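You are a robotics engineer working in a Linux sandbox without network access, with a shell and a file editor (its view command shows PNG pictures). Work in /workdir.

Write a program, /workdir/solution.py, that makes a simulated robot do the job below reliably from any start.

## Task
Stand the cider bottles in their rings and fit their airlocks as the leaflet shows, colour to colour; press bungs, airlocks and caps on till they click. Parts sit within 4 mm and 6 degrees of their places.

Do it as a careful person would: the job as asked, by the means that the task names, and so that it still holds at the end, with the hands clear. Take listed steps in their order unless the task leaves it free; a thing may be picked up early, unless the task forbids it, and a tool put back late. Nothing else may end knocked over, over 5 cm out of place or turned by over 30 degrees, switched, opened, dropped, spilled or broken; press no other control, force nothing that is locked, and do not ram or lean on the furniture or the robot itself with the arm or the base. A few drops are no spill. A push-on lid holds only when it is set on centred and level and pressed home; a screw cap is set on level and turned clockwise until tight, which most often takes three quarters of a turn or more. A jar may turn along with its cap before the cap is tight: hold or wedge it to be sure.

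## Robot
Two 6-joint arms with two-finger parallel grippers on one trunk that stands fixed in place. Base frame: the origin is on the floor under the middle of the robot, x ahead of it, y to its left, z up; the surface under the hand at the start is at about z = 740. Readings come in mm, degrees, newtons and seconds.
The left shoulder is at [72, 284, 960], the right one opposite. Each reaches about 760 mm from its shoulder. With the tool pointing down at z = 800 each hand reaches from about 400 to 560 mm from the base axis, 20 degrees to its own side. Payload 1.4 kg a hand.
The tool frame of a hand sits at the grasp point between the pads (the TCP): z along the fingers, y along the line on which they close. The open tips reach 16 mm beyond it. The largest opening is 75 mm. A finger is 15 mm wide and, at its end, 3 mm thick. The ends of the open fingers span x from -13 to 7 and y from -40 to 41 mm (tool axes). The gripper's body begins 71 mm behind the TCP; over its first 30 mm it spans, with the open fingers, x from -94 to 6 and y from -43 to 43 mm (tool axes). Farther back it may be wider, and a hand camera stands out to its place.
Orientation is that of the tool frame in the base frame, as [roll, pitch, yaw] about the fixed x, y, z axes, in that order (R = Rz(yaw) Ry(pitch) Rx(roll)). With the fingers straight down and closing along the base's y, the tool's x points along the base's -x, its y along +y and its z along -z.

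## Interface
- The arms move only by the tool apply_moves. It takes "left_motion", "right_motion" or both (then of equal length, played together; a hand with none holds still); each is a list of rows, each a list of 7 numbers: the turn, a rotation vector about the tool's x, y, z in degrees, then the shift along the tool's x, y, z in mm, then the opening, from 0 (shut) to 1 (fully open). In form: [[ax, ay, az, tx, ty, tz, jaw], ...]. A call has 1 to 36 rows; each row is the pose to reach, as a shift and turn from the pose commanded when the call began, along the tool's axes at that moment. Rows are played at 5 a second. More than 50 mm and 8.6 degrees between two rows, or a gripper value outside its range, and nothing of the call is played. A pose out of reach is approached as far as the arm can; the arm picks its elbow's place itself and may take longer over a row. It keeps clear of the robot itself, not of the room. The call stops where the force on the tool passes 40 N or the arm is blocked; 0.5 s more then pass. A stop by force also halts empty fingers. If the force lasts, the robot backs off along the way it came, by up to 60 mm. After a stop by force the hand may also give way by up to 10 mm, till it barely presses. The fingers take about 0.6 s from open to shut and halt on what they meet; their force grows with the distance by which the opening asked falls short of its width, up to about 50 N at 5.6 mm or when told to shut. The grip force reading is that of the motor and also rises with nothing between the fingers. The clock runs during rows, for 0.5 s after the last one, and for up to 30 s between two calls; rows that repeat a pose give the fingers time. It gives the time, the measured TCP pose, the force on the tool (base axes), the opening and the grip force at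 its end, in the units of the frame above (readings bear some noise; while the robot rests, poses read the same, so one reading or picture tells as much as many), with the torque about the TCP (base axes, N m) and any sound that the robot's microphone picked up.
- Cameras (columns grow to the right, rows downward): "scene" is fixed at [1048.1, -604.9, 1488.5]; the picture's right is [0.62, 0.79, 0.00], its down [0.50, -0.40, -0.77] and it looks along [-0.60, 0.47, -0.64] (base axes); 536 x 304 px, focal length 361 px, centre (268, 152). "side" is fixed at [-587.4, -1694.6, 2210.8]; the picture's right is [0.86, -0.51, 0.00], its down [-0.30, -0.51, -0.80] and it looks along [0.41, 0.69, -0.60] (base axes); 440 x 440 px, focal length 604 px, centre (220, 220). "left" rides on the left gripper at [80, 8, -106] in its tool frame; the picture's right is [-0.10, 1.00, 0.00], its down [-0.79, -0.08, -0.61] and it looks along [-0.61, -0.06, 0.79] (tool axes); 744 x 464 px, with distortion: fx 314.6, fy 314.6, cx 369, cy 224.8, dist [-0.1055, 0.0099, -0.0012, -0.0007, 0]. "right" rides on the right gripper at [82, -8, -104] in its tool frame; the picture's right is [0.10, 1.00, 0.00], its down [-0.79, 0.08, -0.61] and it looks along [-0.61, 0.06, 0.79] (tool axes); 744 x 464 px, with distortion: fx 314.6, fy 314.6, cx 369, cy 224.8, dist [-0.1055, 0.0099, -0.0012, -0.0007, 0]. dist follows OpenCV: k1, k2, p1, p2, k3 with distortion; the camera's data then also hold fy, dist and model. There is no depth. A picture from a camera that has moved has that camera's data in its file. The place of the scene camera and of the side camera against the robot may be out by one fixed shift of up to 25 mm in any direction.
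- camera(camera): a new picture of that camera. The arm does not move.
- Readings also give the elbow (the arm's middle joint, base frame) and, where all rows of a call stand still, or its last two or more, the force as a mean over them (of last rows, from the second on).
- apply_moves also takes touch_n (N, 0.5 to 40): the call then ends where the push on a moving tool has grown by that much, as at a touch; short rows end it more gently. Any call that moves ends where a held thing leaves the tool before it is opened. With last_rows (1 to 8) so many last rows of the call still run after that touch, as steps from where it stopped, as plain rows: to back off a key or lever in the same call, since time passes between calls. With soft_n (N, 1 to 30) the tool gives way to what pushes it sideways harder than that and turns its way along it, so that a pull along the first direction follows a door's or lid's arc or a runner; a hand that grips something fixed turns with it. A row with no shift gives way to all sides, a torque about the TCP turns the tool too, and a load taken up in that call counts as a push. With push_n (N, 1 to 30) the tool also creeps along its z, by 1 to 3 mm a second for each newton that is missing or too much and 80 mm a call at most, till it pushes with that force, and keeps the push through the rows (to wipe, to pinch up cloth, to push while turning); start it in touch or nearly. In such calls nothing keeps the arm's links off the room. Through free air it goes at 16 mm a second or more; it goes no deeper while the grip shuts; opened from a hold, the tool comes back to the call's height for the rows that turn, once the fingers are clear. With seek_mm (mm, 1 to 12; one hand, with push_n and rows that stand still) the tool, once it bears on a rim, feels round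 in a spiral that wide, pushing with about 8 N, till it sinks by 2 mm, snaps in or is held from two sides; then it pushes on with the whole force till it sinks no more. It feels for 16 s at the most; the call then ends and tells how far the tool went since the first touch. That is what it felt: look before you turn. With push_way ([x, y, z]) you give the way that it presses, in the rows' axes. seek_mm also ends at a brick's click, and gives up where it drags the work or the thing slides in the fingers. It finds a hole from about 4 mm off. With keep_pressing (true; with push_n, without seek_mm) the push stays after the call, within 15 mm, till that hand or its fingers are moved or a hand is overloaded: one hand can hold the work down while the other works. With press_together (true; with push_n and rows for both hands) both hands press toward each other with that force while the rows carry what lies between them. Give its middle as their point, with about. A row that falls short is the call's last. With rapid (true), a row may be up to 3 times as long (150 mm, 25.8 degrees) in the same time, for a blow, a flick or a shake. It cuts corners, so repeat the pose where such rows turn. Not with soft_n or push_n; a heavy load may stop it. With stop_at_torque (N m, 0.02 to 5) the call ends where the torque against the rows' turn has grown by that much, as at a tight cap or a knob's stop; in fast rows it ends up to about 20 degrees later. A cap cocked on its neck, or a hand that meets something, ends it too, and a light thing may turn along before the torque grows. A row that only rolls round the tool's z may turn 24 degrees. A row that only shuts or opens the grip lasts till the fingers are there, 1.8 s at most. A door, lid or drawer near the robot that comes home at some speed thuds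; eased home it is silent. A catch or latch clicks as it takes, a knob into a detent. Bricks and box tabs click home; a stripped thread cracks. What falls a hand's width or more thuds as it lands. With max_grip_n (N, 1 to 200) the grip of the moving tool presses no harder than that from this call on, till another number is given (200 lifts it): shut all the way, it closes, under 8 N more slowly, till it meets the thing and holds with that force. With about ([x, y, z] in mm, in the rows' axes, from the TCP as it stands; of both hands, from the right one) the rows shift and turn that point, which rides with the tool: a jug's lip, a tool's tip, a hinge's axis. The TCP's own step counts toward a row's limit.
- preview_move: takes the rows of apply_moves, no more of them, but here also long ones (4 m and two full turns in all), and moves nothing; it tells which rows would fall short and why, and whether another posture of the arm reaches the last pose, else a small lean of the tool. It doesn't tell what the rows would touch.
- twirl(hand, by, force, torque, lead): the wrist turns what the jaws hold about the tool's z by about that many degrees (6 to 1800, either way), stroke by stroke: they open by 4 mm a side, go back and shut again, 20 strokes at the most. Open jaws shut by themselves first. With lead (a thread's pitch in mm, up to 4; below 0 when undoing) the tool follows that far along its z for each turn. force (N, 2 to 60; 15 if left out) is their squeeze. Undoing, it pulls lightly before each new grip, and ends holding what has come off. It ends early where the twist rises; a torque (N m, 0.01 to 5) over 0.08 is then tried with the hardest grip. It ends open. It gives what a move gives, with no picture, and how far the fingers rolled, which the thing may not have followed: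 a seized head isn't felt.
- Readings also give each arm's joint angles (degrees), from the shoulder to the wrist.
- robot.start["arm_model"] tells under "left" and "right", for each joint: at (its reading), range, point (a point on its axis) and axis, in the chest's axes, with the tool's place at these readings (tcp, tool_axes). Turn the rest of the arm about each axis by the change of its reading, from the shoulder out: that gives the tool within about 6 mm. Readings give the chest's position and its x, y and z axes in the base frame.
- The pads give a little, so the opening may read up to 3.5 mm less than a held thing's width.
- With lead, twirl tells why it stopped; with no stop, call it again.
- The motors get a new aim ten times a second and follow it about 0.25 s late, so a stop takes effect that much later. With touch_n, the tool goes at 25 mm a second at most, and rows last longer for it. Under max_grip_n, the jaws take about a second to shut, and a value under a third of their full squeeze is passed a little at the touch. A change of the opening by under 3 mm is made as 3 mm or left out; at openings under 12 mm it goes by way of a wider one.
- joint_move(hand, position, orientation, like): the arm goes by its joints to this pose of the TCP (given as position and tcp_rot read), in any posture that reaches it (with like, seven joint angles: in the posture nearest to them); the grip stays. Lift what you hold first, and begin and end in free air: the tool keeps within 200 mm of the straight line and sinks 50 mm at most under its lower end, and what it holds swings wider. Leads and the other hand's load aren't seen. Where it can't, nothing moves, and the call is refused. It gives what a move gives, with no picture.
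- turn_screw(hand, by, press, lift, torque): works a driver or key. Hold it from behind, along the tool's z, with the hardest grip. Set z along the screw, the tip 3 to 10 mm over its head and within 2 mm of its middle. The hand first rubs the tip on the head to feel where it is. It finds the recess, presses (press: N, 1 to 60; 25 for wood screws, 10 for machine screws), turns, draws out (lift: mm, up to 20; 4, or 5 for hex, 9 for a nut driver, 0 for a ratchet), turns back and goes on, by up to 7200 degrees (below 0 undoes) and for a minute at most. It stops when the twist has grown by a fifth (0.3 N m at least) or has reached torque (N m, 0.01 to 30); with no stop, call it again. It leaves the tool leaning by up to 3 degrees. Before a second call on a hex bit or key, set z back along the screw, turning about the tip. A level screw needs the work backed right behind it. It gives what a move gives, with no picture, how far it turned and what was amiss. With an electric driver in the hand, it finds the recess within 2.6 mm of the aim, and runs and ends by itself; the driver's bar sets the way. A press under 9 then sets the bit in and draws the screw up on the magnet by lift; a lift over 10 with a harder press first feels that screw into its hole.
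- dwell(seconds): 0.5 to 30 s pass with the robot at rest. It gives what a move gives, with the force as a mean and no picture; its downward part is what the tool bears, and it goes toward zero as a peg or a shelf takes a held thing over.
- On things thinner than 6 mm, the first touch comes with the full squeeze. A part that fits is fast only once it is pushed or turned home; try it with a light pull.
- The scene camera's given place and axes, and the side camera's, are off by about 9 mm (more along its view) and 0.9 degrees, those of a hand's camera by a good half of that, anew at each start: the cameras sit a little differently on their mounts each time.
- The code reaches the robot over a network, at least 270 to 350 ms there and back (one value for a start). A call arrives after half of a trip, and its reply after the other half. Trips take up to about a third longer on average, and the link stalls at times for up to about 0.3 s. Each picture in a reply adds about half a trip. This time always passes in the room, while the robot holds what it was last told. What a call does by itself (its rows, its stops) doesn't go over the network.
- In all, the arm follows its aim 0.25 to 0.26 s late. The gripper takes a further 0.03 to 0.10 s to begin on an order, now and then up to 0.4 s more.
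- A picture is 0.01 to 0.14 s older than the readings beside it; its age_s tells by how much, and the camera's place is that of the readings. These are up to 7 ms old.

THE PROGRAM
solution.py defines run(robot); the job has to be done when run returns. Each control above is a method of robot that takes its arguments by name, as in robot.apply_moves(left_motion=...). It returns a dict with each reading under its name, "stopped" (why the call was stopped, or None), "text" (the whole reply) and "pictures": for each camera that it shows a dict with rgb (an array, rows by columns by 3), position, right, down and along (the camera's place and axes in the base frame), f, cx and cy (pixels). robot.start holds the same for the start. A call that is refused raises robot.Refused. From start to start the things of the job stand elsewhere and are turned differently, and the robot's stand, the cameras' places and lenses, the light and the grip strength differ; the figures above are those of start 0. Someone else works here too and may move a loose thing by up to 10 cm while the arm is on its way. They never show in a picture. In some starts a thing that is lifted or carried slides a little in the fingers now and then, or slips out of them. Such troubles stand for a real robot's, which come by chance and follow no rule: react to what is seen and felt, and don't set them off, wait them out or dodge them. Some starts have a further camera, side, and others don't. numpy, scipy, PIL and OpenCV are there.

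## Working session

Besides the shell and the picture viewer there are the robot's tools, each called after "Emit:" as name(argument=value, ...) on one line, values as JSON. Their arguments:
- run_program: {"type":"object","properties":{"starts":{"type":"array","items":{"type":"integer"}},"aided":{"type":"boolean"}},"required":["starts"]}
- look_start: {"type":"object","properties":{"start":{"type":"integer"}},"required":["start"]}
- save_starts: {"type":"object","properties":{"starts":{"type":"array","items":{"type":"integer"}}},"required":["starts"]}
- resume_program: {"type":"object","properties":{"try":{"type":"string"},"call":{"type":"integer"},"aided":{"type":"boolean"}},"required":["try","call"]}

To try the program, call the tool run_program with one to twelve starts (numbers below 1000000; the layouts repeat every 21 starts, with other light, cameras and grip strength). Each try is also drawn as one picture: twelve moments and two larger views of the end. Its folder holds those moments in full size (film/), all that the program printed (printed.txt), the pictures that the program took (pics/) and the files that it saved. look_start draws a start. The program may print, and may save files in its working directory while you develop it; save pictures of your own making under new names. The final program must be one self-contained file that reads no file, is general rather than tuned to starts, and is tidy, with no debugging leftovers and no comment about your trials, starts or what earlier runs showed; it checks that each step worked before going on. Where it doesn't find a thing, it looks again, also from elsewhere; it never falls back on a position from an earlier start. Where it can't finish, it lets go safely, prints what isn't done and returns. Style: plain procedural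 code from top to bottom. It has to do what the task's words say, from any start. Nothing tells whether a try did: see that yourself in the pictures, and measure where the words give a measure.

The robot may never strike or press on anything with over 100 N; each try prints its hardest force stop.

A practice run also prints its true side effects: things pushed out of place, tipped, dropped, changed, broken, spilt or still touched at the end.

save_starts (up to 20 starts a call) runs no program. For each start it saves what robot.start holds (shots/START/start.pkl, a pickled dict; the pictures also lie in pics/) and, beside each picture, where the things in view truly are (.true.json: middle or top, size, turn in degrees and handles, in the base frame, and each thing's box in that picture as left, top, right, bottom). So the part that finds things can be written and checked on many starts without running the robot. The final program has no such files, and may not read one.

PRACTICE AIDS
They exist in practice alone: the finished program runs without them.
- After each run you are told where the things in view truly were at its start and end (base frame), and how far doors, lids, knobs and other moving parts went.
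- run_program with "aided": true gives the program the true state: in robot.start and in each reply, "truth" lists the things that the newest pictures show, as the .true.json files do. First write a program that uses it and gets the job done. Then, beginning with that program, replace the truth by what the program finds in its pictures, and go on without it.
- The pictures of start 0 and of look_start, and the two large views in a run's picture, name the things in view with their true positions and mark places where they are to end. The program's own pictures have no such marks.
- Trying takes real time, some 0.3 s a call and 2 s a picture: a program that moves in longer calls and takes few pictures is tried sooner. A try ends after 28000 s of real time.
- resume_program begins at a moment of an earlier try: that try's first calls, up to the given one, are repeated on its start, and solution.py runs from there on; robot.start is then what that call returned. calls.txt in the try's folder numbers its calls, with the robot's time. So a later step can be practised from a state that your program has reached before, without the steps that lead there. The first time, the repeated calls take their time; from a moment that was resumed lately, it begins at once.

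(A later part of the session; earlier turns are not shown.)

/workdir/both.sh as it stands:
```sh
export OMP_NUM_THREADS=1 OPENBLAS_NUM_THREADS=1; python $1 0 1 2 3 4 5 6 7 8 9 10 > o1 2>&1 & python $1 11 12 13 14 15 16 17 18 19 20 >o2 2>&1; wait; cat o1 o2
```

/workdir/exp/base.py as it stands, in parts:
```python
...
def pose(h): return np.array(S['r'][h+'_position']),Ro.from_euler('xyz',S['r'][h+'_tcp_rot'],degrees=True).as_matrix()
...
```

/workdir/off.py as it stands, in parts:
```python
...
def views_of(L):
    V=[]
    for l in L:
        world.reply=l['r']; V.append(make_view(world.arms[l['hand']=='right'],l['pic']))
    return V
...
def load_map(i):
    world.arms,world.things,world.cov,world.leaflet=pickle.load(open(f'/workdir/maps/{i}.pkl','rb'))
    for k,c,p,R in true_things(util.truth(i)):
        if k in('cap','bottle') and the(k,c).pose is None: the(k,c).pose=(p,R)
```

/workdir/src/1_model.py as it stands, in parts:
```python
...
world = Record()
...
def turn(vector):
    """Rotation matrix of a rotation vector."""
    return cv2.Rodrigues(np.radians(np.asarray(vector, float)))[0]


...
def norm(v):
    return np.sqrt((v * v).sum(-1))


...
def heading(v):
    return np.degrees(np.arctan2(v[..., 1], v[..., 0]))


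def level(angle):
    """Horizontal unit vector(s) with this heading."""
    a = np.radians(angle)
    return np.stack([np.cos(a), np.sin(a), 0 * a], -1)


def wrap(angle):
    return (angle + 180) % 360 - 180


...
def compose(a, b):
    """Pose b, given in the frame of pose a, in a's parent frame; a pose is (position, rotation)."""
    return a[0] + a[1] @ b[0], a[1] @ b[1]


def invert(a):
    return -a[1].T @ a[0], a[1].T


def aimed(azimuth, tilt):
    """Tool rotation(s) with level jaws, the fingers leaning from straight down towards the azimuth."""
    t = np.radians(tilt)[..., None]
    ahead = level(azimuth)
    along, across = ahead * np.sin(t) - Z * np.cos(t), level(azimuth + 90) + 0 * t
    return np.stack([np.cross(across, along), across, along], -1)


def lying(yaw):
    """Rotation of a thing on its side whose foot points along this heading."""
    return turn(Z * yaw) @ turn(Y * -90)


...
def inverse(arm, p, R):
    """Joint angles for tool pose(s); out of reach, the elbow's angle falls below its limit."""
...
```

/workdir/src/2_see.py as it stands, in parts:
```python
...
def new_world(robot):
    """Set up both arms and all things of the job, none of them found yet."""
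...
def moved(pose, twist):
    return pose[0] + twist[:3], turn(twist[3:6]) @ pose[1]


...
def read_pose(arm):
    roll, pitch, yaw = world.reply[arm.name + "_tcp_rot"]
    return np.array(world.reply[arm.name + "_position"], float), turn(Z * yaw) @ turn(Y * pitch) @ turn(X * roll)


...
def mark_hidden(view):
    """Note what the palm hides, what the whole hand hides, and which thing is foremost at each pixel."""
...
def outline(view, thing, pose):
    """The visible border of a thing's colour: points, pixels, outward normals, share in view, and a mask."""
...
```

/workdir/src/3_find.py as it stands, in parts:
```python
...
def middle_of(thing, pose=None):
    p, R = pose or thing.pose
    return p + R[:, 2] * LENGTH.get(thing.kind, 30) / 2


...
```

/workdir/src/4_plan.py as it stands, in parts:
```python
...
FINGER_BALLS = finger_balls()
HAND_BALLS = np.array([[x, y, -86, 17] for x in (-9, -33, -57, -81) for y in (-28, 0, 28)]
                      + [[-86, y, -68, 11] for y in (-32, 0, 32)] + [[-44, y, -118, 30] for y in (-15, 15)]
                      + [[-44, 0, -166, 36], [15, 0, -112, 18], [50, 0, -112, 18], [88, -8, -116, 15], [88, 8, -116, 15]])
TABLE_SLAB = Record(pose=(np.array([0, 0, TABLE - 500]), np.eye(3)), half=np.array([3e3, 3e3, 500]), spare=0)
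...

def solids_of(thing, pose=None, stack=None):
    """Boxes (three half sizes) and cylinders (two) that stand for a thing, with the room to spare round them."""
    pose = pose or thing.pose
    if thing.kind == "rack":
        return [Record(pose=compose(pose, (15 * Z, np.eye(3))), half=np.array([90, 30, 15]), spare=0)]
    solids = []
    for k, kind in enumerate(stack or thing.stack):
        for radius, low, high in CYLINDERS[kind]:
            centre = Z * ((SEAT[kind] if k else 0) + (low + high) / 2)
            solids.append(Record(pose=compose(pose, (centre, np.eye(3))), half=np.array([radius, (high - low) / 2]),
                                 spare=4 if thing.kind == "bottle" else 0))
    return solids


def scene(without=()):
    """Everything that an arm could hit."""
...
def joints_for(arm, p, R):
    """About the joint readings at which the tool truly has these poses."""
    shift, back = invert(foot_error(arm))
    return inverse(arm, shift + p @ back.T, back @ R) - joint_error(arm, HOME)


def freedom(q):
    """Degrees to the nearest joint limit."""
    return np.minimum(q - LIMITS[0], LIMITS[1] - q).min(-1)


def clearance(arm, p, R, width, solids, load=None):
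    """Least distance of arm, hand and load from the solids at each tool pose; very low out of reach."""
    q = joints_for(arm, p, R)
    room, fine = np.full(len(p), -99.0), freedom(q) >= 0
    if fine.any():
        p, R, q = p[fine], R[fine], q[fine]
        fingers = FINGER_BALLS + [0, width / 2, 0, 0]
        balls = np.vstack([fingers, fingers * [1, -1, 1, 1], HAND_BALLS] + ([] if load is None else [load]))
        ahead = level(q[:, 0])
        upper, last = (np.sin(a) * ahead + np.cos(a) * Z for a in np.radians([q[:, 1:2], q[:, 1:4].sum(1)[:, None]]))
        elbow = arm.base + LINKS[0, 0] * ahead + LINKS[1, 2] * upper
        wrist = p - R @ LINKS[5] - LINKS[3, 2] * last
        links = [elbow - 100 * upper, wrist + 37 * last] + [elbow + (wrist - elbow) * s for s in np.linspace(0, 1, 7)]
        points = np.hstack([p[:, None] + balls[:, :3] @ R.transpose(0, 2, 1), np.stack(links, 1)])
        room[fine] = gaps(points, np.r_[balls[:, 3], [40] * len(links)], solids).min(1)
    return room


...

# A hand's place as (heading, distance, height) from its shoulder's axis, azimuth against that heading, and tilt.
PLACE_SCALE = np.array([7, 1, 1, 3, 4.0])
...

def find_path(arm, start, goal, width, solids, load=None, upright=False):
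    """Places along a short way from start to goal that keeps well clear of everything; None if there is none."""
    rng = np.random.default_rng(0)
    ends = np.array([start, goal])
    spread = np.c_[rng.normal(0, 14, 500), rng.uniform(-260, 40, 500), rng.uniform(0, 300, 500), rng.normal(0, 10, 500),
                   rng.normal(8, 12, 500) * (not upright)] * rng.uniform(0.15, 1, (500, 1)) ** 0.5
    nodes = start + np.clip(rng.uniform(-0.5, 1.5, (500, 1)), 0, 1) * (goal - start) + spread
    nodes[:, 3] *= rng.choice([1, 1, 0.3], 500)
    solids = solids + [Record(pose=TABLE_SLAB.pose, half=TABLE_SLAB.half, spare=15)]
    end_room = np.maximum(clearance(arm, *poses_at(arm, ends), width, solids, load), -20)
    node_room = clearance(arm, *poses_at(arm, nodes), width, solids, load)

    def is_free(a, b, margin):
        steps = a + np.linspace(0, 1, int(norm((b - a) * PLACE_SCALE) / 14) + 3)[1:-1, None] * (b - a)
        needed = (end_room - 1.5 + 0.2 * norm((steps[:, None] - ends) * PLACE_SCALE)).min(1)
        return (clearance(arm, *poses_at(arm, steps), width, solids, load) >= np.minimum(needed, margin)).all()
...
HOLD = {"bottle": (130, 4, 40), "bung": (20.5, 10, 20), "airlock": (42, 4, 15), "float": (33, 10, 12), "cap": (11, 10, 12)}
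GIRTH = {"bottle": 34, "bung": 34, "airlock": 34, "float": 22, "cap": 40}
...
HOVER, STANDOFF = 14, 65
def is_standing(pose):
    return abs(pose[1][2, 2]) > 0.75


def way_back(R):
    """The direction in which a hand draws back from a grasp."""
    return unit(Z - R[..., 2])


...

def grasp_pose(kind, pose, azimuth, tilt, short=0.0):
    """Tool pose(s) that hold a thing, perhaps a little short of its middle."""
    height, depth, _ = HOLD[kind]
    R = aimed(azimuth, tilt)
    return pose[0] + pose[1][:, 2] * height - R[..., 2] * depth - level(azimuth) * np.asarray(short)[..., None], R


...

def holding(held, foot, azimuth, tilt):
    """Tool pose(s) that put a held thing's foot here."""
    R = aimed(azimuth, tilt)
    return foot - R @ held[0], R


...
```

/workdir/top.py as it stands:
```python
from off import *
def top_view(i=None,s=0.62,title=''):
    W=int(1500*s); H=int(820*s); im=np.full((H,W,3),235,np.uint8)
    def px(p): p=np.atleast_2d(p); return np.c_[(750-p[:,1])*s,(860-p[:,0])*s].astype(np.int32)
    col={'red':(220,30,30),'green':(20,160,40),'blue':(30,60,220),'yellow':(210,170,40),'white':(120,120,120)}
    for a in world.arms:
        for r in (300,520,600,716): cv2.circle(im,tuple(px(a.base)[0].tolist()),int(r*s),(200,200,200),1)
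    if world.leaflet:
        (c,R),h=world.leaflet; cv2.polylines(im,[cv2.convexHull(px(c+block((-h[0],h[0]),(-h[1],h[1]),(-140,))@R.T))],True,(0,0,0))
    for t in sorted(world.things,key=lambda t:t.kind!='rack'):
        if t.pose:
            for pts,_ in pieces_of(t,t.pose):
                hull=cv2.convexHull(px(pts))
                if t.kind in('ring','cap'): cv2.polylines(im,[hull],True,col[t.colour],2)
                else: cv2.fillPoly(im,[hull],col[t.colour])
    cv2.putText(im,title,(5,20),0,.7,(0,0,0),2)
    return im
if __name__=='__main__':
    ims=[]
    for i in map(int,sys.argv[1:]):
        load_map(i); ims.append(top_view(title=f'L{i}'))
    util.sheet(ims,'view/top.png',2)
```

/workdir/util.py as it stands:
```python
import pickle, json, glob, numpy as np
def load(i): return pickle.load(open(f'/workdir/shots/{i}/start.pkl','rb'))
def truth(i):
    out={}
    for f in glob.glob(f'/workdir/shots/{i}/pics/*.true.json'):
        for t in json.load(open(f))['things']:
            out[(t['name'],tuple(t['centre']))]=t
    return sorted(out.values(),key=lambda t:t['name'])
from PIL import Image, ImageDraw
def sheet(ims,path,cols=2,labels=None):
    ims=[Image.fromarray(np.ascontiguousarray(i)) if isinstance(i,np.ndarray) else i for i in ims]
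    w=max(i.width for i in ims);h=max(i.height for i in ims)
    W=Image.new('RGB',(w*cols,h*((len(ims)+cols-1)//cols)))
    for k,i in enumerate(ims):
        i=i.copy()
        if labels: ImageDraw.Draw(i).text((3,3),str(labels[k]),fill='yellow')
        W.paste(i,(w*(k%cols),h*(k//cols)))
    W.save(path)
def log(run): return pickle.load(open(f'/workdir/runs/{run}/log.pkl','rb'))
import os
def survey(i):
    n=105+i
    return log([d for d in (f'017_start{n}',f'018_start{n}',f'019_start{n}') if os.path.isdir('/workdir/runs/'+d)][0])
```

View /workdir/view/top.png

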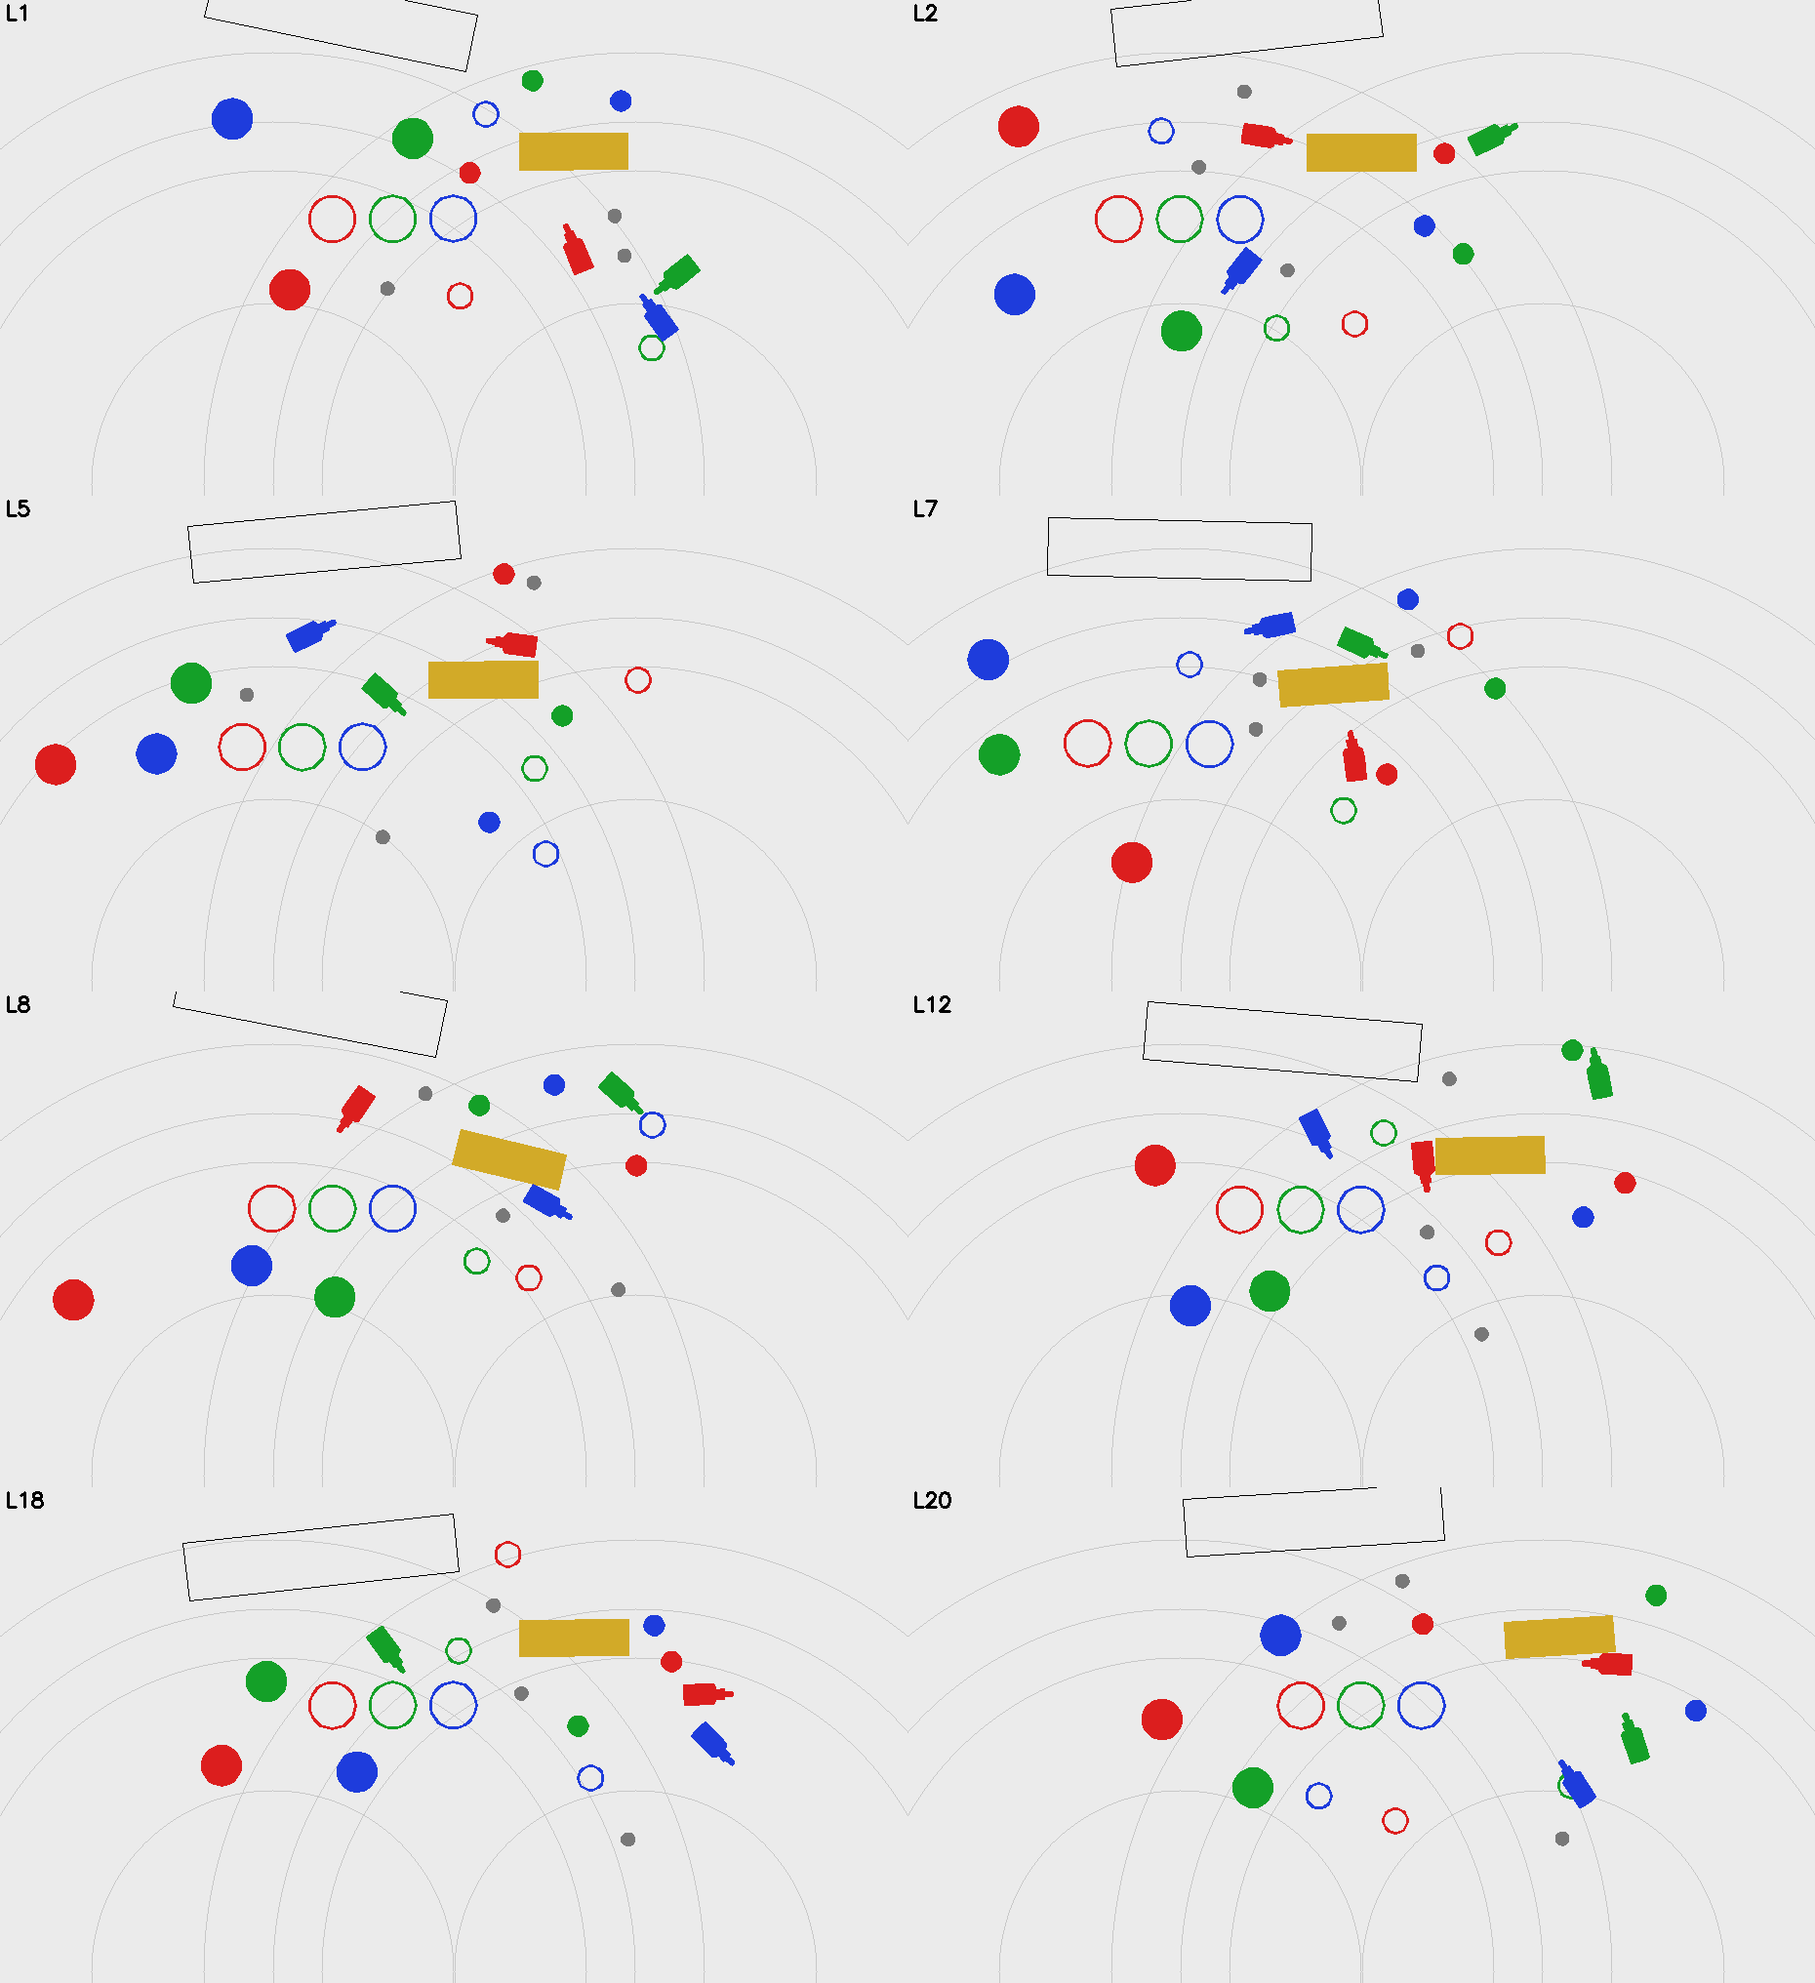

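```bash
cd /workdir && python - <<'EOF'
import re
s=open('src/1_model.py').read()
old=s[s.index('def aimed('):s.index('def lying(')]
new='''def aimed(azimuth, tilt, bank=0.0):
    """Tool rotation(s): the fingers lean from straight down towards the azimuth; the jaws' line rises by the bank."""
    t, b = np.radians(tilt)[..., None], np.radians(bank)[..., None]
    ahead, left = level(azimuth), level(azimuth + 90)
    along = ahead * np.sin(t) + (left * np.sin(b) - Z * np.cos(b)) * np.cos(t)
    across = left * np.cos(b) + Z * np.sin(b) + 0 * t
    return np.stack([np.cross(across, along), across, along], -1)


'''
open('src/1_model.py','w').write(s.replace(old,new))
s=open('src/4_plan.py').read()
old=s[s.index('# A hand\'s place as'):s.index('def find_path(')]
new='''# A hand's place: heading, distance and height from its shoulder's axis, azimuth against that heading, tilt and bank.
PLACE_SCALE = np.array([7, 1, 1, 3, 4, 3.0])


def place_of(arm, pose):
    p, R = pose
    yaw, azimuth, bank = heading(p - arm.base), heading(R[:, 1]) - 90, np.degrees(np.arcsin(R[2, 1]))
    tilt = np.degrees(np.arctan2(R[:, 2] @ level(azimuth), -R[:, 0] @ level(azimuth)))
    return np.array([yaw, norm((p - arm.base)[:2]), p[2], wrap(azimuth - yaw), tilt, bank])


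def poses_at(arm, places):
    yaw, distance, height, swing, tilt, bank = np.moveaxis(places, -1, 0)
    p = arm.base * [1, 1, 0] + level(yaw) * distance[..., None] + Z * height[..., None]
    return p, aimed(yaw + swing, tilt, bank)


'''
s=s.replace(old,new)
s=s.replace('''rng.normal(8, 12, 500) * (not upright)] *''','''rng.normal(8, 12, 500) * (not upright), np.zeros(500)] *''')
s=s.replace("nodes[:, 3] *= rng.choice([1, 1, 0.3], 500)","nodes[:, 3::2] *= rng.choice([1, 1, 0.3], (500, 1))")
old=s[s.index('def grasp_pose('):s.index('def holding(')]
new='''def ground_frame(pose):
    """A level frame at a thing's foot, turned with it if it lies."""
    return pose[0], np.eye(3) if is_standing(pose) else turn(Z * heading(-pose[1][:, 2]))


def grasp_choices(kind, pose, towards, awkward):
    """Columns of: azimuth, tilt, bank, skew of the jaws, height on the thing's axis, girth there, mm short of it."""
    height, girth = HOLD[kind][0], GIRTH[kind]
    if is_standing(pose):
        azimuths, holds = towards + np.arange(-110, 111, 10.0), [(height if pose[1][2, 2] > 0 else 8, girth)]
        banks, skews, shorts = [0], [0], [0, 0.17 * girth, 0.26 * girth][:2 + awkward]
    else:
        azimuths, holds = heading(-pose[1][:, 2]) + np.array([0, 180]), [(height, girth)]
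        banks, skews, shorts = [0], [0], [0]
        if awkward and kind == "airlock":
            holds += [(56, girth), (72, girth), (19, 17)]
        if awkward:
            banks, skews = [0, -10, 10, -20, 20, -28, 28], [0, -15, 15, -30, 30, -42, 42]
    grid = np.meshgrid(azimuths, np.r_[-32:36:4, 36:57:2.0], banks, skews, np.arange(len(holds)), shorts)
    azimuth, tilt, bank, skew, hold, short = (a.ravel() for a in grid)
    return np.vstack([azimuth + skew, tilt, bank, skew, np.array(holds).T[:, hold], short])


def grasps(arm, kind, pose, solids, awkward=False):
    """The ways to take a thing that are in reach and clear, the best first."""
    towards = heading(pose[0] - arm.base)
    azimuth, tilt, bank, skew, height, girth, short = choices = grasp_choices(kind, pose, towards, awkward)
    R = aimed(azimuth, tilt, bank)
    depth = np.minimum(HOLD[kind][1] + np.abs(bank) / 3.5, 11)
    point = pose[0] + pose[1][:, 2] * height[:, None]
    p = point - R[..., 2] * depth[:, None] - level(azimuth) * short[:, None]
    slack = freedom(joints_for(arm, p, R))
    keep = (slack > 2 - awkward) & ((short == 0) | (norm((p - arm.base)[:, :2]) > 560))
    keep &= (np.abs(skew) <= 15) | np.isin(height, (56, 19))
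    p, R, point, slack = p[keep], R[keep], point[keep], slack[keep]
    azimuth, tilt, bank, skew, height, girth, short = choices[:, keep]
    own = solids_of(Record(kind=kind, stack=[kind]), pose, spare=0)
    above = [solid for solid in solids if solid is not TABLE_SLAB]
    found = []
    for extra in (20, 9):
        width = np.minimum(girth / np.cos(np.radians(skew)) + 15 * np.abs(np.tan(np.radians(skew))) + extra, 75)
        shut = np.where(skew == 0, girth + 8, width)
        fine = (clearance(arm, p, R, width, [TABLE_SLAB]) > 1) & (clearance(arm, p, R, shut, own) > 0.5)
        room = np.where(fine, 70.0, -99.0)
        for back in (0, 15, 35, STANDOFF):
            ok = room > 1
            way = p[ok] + back * way_back(R[ok])
            room[ok] = np.minimum(room[ok], clearance(arm, way, R[ok], width[ok], above) - back / 15)
        cost = (np.abs(wrap(azimuth - towards)) / 60 + np.abs(tilt - 15) / 20 + 12 / np.clip(room, 1, 14) + short / 2
                + 6 / slack + (extra < 20) + (bank / 12) ** 2 + (skew / 18) ** 2 + 2 * (girth < GIRTH[kind]))
        for k in np.flatnonzero(room > 1):
            square = compose(invert((p[k], R[k])), (point[k], turn(Z * skew[k])))
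            found.append(Record(arm=arm, width=width[k], girth=girth[k], cost=cost[k], skew=skew[k],
                                tool=compose(invert(ground_frame(pose)), (p[k], R[k])),
                                held=compose(square, (pose[0] - point[k], pose[1])), info=choices[:, keep][:, k]))
    return sorted(found, key=lambda grasp: grasp.cost)


'''
s=s.replace(old,new)
s=s.replace('''def solids_of(thing, pose=None, stack=None):''','''def solids_of(thing, pose=None, stack=None, spare=4):''').replace('spare=4 if thing.kind == "bottle" else 0','spare=spare * (thing.kind == "bottle")')
old=s[s.index('        p, R, q = p[fine], R[fine], q[fine]'):s.index('        ahead = level(q[:, 0])')]
new='''        p, R, q, width = p[fine], R[fine], q[fine], np.broadcast_to(width, fine.shape)[fine]
        balls = np.vstack([FINGER_BALLS, FINGER_BALLS * [1, -1, 1, 1], HAND_BALLS] + ([] if load is None else [load]))
        sides = np.sign(balls[:, 1]) * (np.arange(len(balls)) < 2 * len(FINGER_BALLS))
        centres = balls[:, :3] + (width[:, None] * sides / 2)[..., None] * Y
'''
s=s.replace(old,new).replace("p[:, None] + balls[:, :3] @ R.transpose(0, 2, 1)","p[:, None] + centres @ R.transpose(0, 2, 1)")
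open('src/4_plan.py','w').write(s)
EOF
cat > t11.py <<'EOF'
from off import *
ORDER=['bottle','bung','airlock','float','cap']
for i in map(int,sys.argv[1:]):
    load_map(i); t0=time.time(); s=f'{i:2d}'
    loose=[t for t in world.things if t.kind in ORDER]
    for t in loose:
        R=min(norm((middle_of(t)-a.base)[:2]) for a in world.arms)
        def can(solids,awk):
            G=[g for a in world.arms for g in grasps(a,t.kind,t.pose,solids,awk)[:1]]
            return min(G,key=lambda g:g.cost) if G else Record(cost=99,info=np.zeros(7))
        now=can(scene([t]),False)
        if now.cost>10:
            awk=can(scene([t]),True); bare=can(scene(loose),True); norack=can(scene(loose+[the('rack','yellow')]),True)
            s+=f'\n   {t.kind}-{t.colour[0]} R{R:.0f} {now.cost:.0f}/{awk.cost:.0f}/{bare.cost:.0f}/{norack.cost:.0f} {bare.info[1:].round().astype(int)}'
    print(s,'%.1fs'%(time.time()-t0),flush=True)
EOF
bash both.sh t11.py
```

```text
 0 3.6s
 1
   bung-g R688 99/99/99/3 [0 0 0 0 0 0] 3.7s
 2
   airlock-r R591 99/4/4/4 [24 10 15 42 34  0]
   airlock-g R581 99/3/3/3 [16 10  0 72 34  0] 7.5s
 3
   airlock-g R625 99/4/4/4 [ 46   0 -15  72  34   0] 4.7s
 4 3.2s
 5
   bung-r R705 99/99/4/3 [56  0  0 20 34  0]
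   airlock-r R592 99/8/8/3 [ 28 -10   0  19  17   0] 4.9s
 6 3.7s
 7
   airlock-g R625 99/5/5/3 [ 36   0 -15  72  34   0]
   airlock-b R602 99/4/4/4 [32 10  0 42 34  0] 6.6s
 8
   airlock-b R468 99/5/5/2 [ 28   0 -15  19  17   0] 6.1s
 9 3.5s
10
   airlock-r R601 99/7/7/4 [50  0 15 72 34  0] 5.0s
11 3.4s
12
   airlock-r R546 99/10/10/2 [ 38  10 -15  19  17   0]
   airlock-b R607 99/4/4/4 [ 32   0 -15  42  34   0] 5.6s
13
   airlock-b R648 99/5/5/5 [42 10 15 42 34  0] 5.0s
14
   airlock-r R651 99/7/7/5 [ 40 -10 -30  56  34   0] 5.2s
15
   airlock-g R499 99/2/2/2 [16  0  0 72 34  0] 6.3s
16 3.4s
17 3.4s
18
   cap-r R720 99/99/99/99 [0 0 0 0 0 0] 3.5s
19
   airlock-g R708 99/99/6/5 [54 10 15 42 34  0] 4.6s
20
   airlock-r R519 99/3/3/3 [16 10  0 72 34  0] 5.1s
```

```bash
cd /workdir && ls runs | tr '\n' ' '; cat > t12.py <<'EOF'
from off import *
class RB: start={}
new_world(RB)
import collections
for f in sorted(glob.glob('runs/01[789]*/calls.pkl'))[:21]:
    C=pickle.load(open(f,'rb')); last={}; D=[]
    for h,cmd,r,tag in C:
        arm=world.arms[h=='right']; world.reply=r
        qc=inverse(arm,*cmd); qr=inverse(arm,*read_pose(arm))
        if h in last: D.append((h=='right',np.sign(qc-last[h])*(abs(qc-last[h])>2),qc-qr))
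        last[h]=qc
    out=[]
    for a in (0,1):
        S=np.array([d[1] for d in D if d[0]==a]); E=np.array([d[2] for d in D if d[0]==a]); row=[]
        for j in range(6):
            m=S[:,j]!=0
            if m.sum()>2 and len(set(S[m,j]))>1:
                c=np.linalg.lstsq(np.c_[S[m,j],np.ones(m.sum())],E[m,j],rcond=None)[0]; row.append('%.2f%+.2f(%.2f)'%(c[0],c[1],np.std(E[m,j]-c[0]*S[m,j])))
            else: row.append('      -        ')
        out.append(' '.join(row))
    if int(f.split('start')[1][:3])%3==0: print(out[0]); print(out[1])
print(list(r.keys()))
EOF
python t12.py
```

```text
003_start0 004_start0 005_start0 005_start21 005_start3 005_start42 006_start21 007_start21 008_start21 009_start21 010_start21 011_start21 012_start21 013_start21 014_start21 016_start116 016_start117 016_start118 016_start119 016_start120 016_start121 016_start122 016_start123 016_start124 016_start125 017_start109 018_start105 018_start106 018_start107 018_start108 018_start110 018_start111 018_start112 018_start113 018_start114 018_start115 019_start116 019_start117 019_start118 019_start119 019_start120 019_start121 019_start122 019_start123 019_start124 019_start125 -0.01-0.08(0.13) -0.02-0.11(0.28) 0.25+0.03(0.42)       -         0.07+0.07(0.03) 0.06-0.07(0.04)
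0.14+0.03(0.22) 0.13+0.11(0.30) 0.38-0.38(0.47)       -         0.19-0.15(0.17) 0.25-0.02(0.32)
-0.00-0.00(0.16) 0.11+0.06(0.18) 0.02-0.22(0.19)       -         0.15+0.12(0.24) 0.21+0.09(0.12)
0.00+0.03(0.08) 0.20+0.17(0.28) 0.08-0.37(0.47)       -         0.07-0.03(0.03) 0.11+0.06(0.10)
-0.01-0.02(0.12) -0.00+0.06(0.16) -0.20+0.04(0.13)       -         0.18-0.01(0.12) 0.26+0.05(0.01)
0.01-0.03(0.10) -0.02+0.08(0.09) -0.09-0.16(0.09)       -         0.08-0.01(0.05) 0.04+0.13(0.11)
-0.02+0.10(0.12) 0.26+0.05(0.28) 0.24-0.13(0.49)       -         0.32-0.01(0.12) 0.20+0.02(0.17)
0.13+0.05(0.21) 0.36+0.09(0.32) 0.64-0.33(0.53)       -         0.29+0.10(0.01) 0.25+0.19(0.10)
-0.08+0.09(0.17) 0.19+0.32(0.33) 0.21-0.56(0.40)       -         0.26+0.08(0.13) 0.29+0.12(0.10)
0.02-0.05(0.15) 0.16+0.02(0.25) 0.25+0.03(0.64)       -         0.12-0.04(0.08) 0.18-0.08(0.13)
0.03-0.01(0.16) -0.03+0.00(0.32) 0.13+0.01(0.36)       -         0.31+0.14(0.06) 0.30+0.05(0.02)
0.05+0.00(0.11) 0.02+0.07(0.19) -0.22-0.01(0.23)       -         0.06-0.03(0.09) 0.17+0.07(0.05)
-0.00+0.13(0.16) 0.06+0.19(0.30) 0.44-0.72(0.37)       -         0.29-0.08(0.09) 0.17+0.04(0.16)
-0.12+0.16(0.16) 0.09-0.06(0.22) 0.02+0.07(0.39)       -         0.02+0.13(0.04) 0.18+0.15(0.16)
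['stopped', 'text', 't', 'left_position', 'left_tcp_rot', 'left_contact_force', 'left_ft_torque', 'left_gripper_width', 'left_finger_force', 'left_joint angles', 'left_elbow', 'right_position', 'right_tcp_rot', 'right_contact_force', 'right_ft_torque', 'right_gripper_width', 'right_finger_force', 'right_joint angles', 'right_elbow', "right joints allow a turn about the tool's z of", 'chest position', 'chest axes', 'truth']
```

```bash
cd /workdir && cat > t13.py <<'EOF'
from off import *
load_map(0); L=util.survey(0); V=views_of(L); v=[x for x in V if x.arm is world.arms[0]][1]; arm=v.arm
keep=[t for t in world.things if t.kind=='ring']
P={id(t):t.pose for t in world.things}
ring=the('ring','green'); base=ring.pose[0]; b=the('bottle','green')
for kind,stack in (('bottle',None),('bung',['bottle']),('airlock',['bottle','bung']),('float',['bottle','bung','airlock']),('cap',['bottle','bung','airlock','float'])):
    for t in world.things:
        t.holder=None
        if t.kind!='ring': t.pose=None
    th=the(kind,'white' if kind=='float' else 'green')
    if stack: b.pose=(base,np.eye(3)); b.stack=stack
    for tilt in ((60,70,80) if kind=='airlock' else (10,20,30,45)):
        az=heading(base-arm.base); R=aimed(az,tilt); h,d,_=HOLD[kind]
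        held=compose(invert((Z*h-R[:,2]*d,R)),(0*Z,np.eye(3))); th.pose=held; th.holder=arm; arm.load=th
        s=f'{kind} t{tilt}:'
        for back,up in ((0,0),(30,0),(60,0),(100,0),(100,40)):
            tool=holding(held,base+Z*(MOUTH[kind]+HOVER+up)-back*level(az),az,tilt)
            v.tool=tool; v.camera=compose(tool,moved(v.mount,arm.errors[MOUNT])); v.width=GIRTH[kind]; mark_hidden(v)
            o=outline(v,th,compose(tool,held)); 
            if back==0: s+=' held %.2f/%d |'%(o.share,len(o.points))
            T=[b] if stack else keep
            s+=' '+str(back)+':'+','.join('%.2f/%d'%(l.share,len(l.points)) for l in [outline(v,t,t.pose) for t in T])
        print(s)
EOF
python t13.py; python top.py 4 14 19 10
```

```text
bottle t10: held 0.82/74 | 0:0.75/27,0.52/47,0.61/54 30:0.91/52,0.00/0,0.56/45 60:1.00/90,0.00/0,0.42/31 100:0.78/70,0.00/0,0.28/19 100:0.78/70,0.00/0,0.29/18
bottle t20: held 0.91/82 | 0:0.00/0,0.38/25,0.61/55 30:0.70/30,0.00/0,0.54/45 60:0.93/55,0.00/0,0.50/38 100:0.81/73,0.00/0,0.39/26 100:0.82/74,0.00/0,0.33/21
bottle t30: held 0.84/76 | 0:0.00/0,0.12/6,0.64/58 30:0.36/8,0.00/0,0.56/50 60:0.72/34,0.00/0,0.47/37 100:0.73/51,0.00/0,0.38/26 100:0.62/33,0.00/0,0.33/22
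bottle t45: held 0.71/64 | 0:0.00/0,0.00/0,0.58/37 30:0.00/0,0.00/0,0.59/53 60:0.00/0,0.00/0,0.50/44 100:0.60/25,0.00/0,0.38/28 100:0.00/0,0.00/0,0.37/28
bung t10: held 1.00/85 | 0:0.81/70 30:0.92/76 60:1.00/80 100:0.45/36 100:0.89/63
bung t20: held 1.00/85 | 0:0.70/61 30:0.96/81 60:1.00/83 100:0.76/62 100:1.00/79
bung t30: held 1.00/86 | 0:0.53/47 30:0.86/73 60:1.00/87 100:1.00/86 100:1.00/82
bung t45: held 1.00/87 | 0:0.02/2 30:0.57/49 60:0.81/67 100:1.00/91 100:0.82/65
airlock t60: held 1.00/138 | 0:0.80/103 30:0.68/82 60:0.54/59 100:0.60/61 100:0.56/59
airlock t70: held 1.00/139 | 0:0.67/88 30:0.73/90 60:0.66/75 100:0.57/60 100:0.43/47
airlock t80: held 1.00/135 | 0:0.66/88 30:0.81/102 60:0.70/83 100:0.63/68 100:0.14/17
float t10: held 1.00/86 | 0:0.83/134 30:0.76/122 60:0.58/88 100:0.55/78 100:0.45/57
float t20: held 1.00/90 | 0:0.62/90 30:0.78/125 60:0.71/119 100:0.45/70 100:0.62/87
float t30: held 1.00/90 | 0:0.60/92 30:0.61/88 60:0.74/118 100:0.61/103 100:0.71/102
float t45: held 1.00/90 | 0:0.43/73 30:0.59/92 60:0.67/97 100:0.57/79 100:0.66/87
cap t10: held 1.00/90 | 0:0.78/133 30:0.63/109 60:0.62/102 100:0.72/112 100:0.54/73
cap t20: held 1.00/90 | 0:0.61/91 30:0.67/120 60:0.68/124 100:0.62/104 100:0.62/93
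cap t30: held 1.00/89 | 0:0.63/99 30:0.63/93 60:0.67/119 100:0.71/127 100:0.76/125
cap t45: held 1.00/84 | 0:0.64/109 30:0.74/115 60:0.70/100 100:0.71/121 100:0.80/104
```

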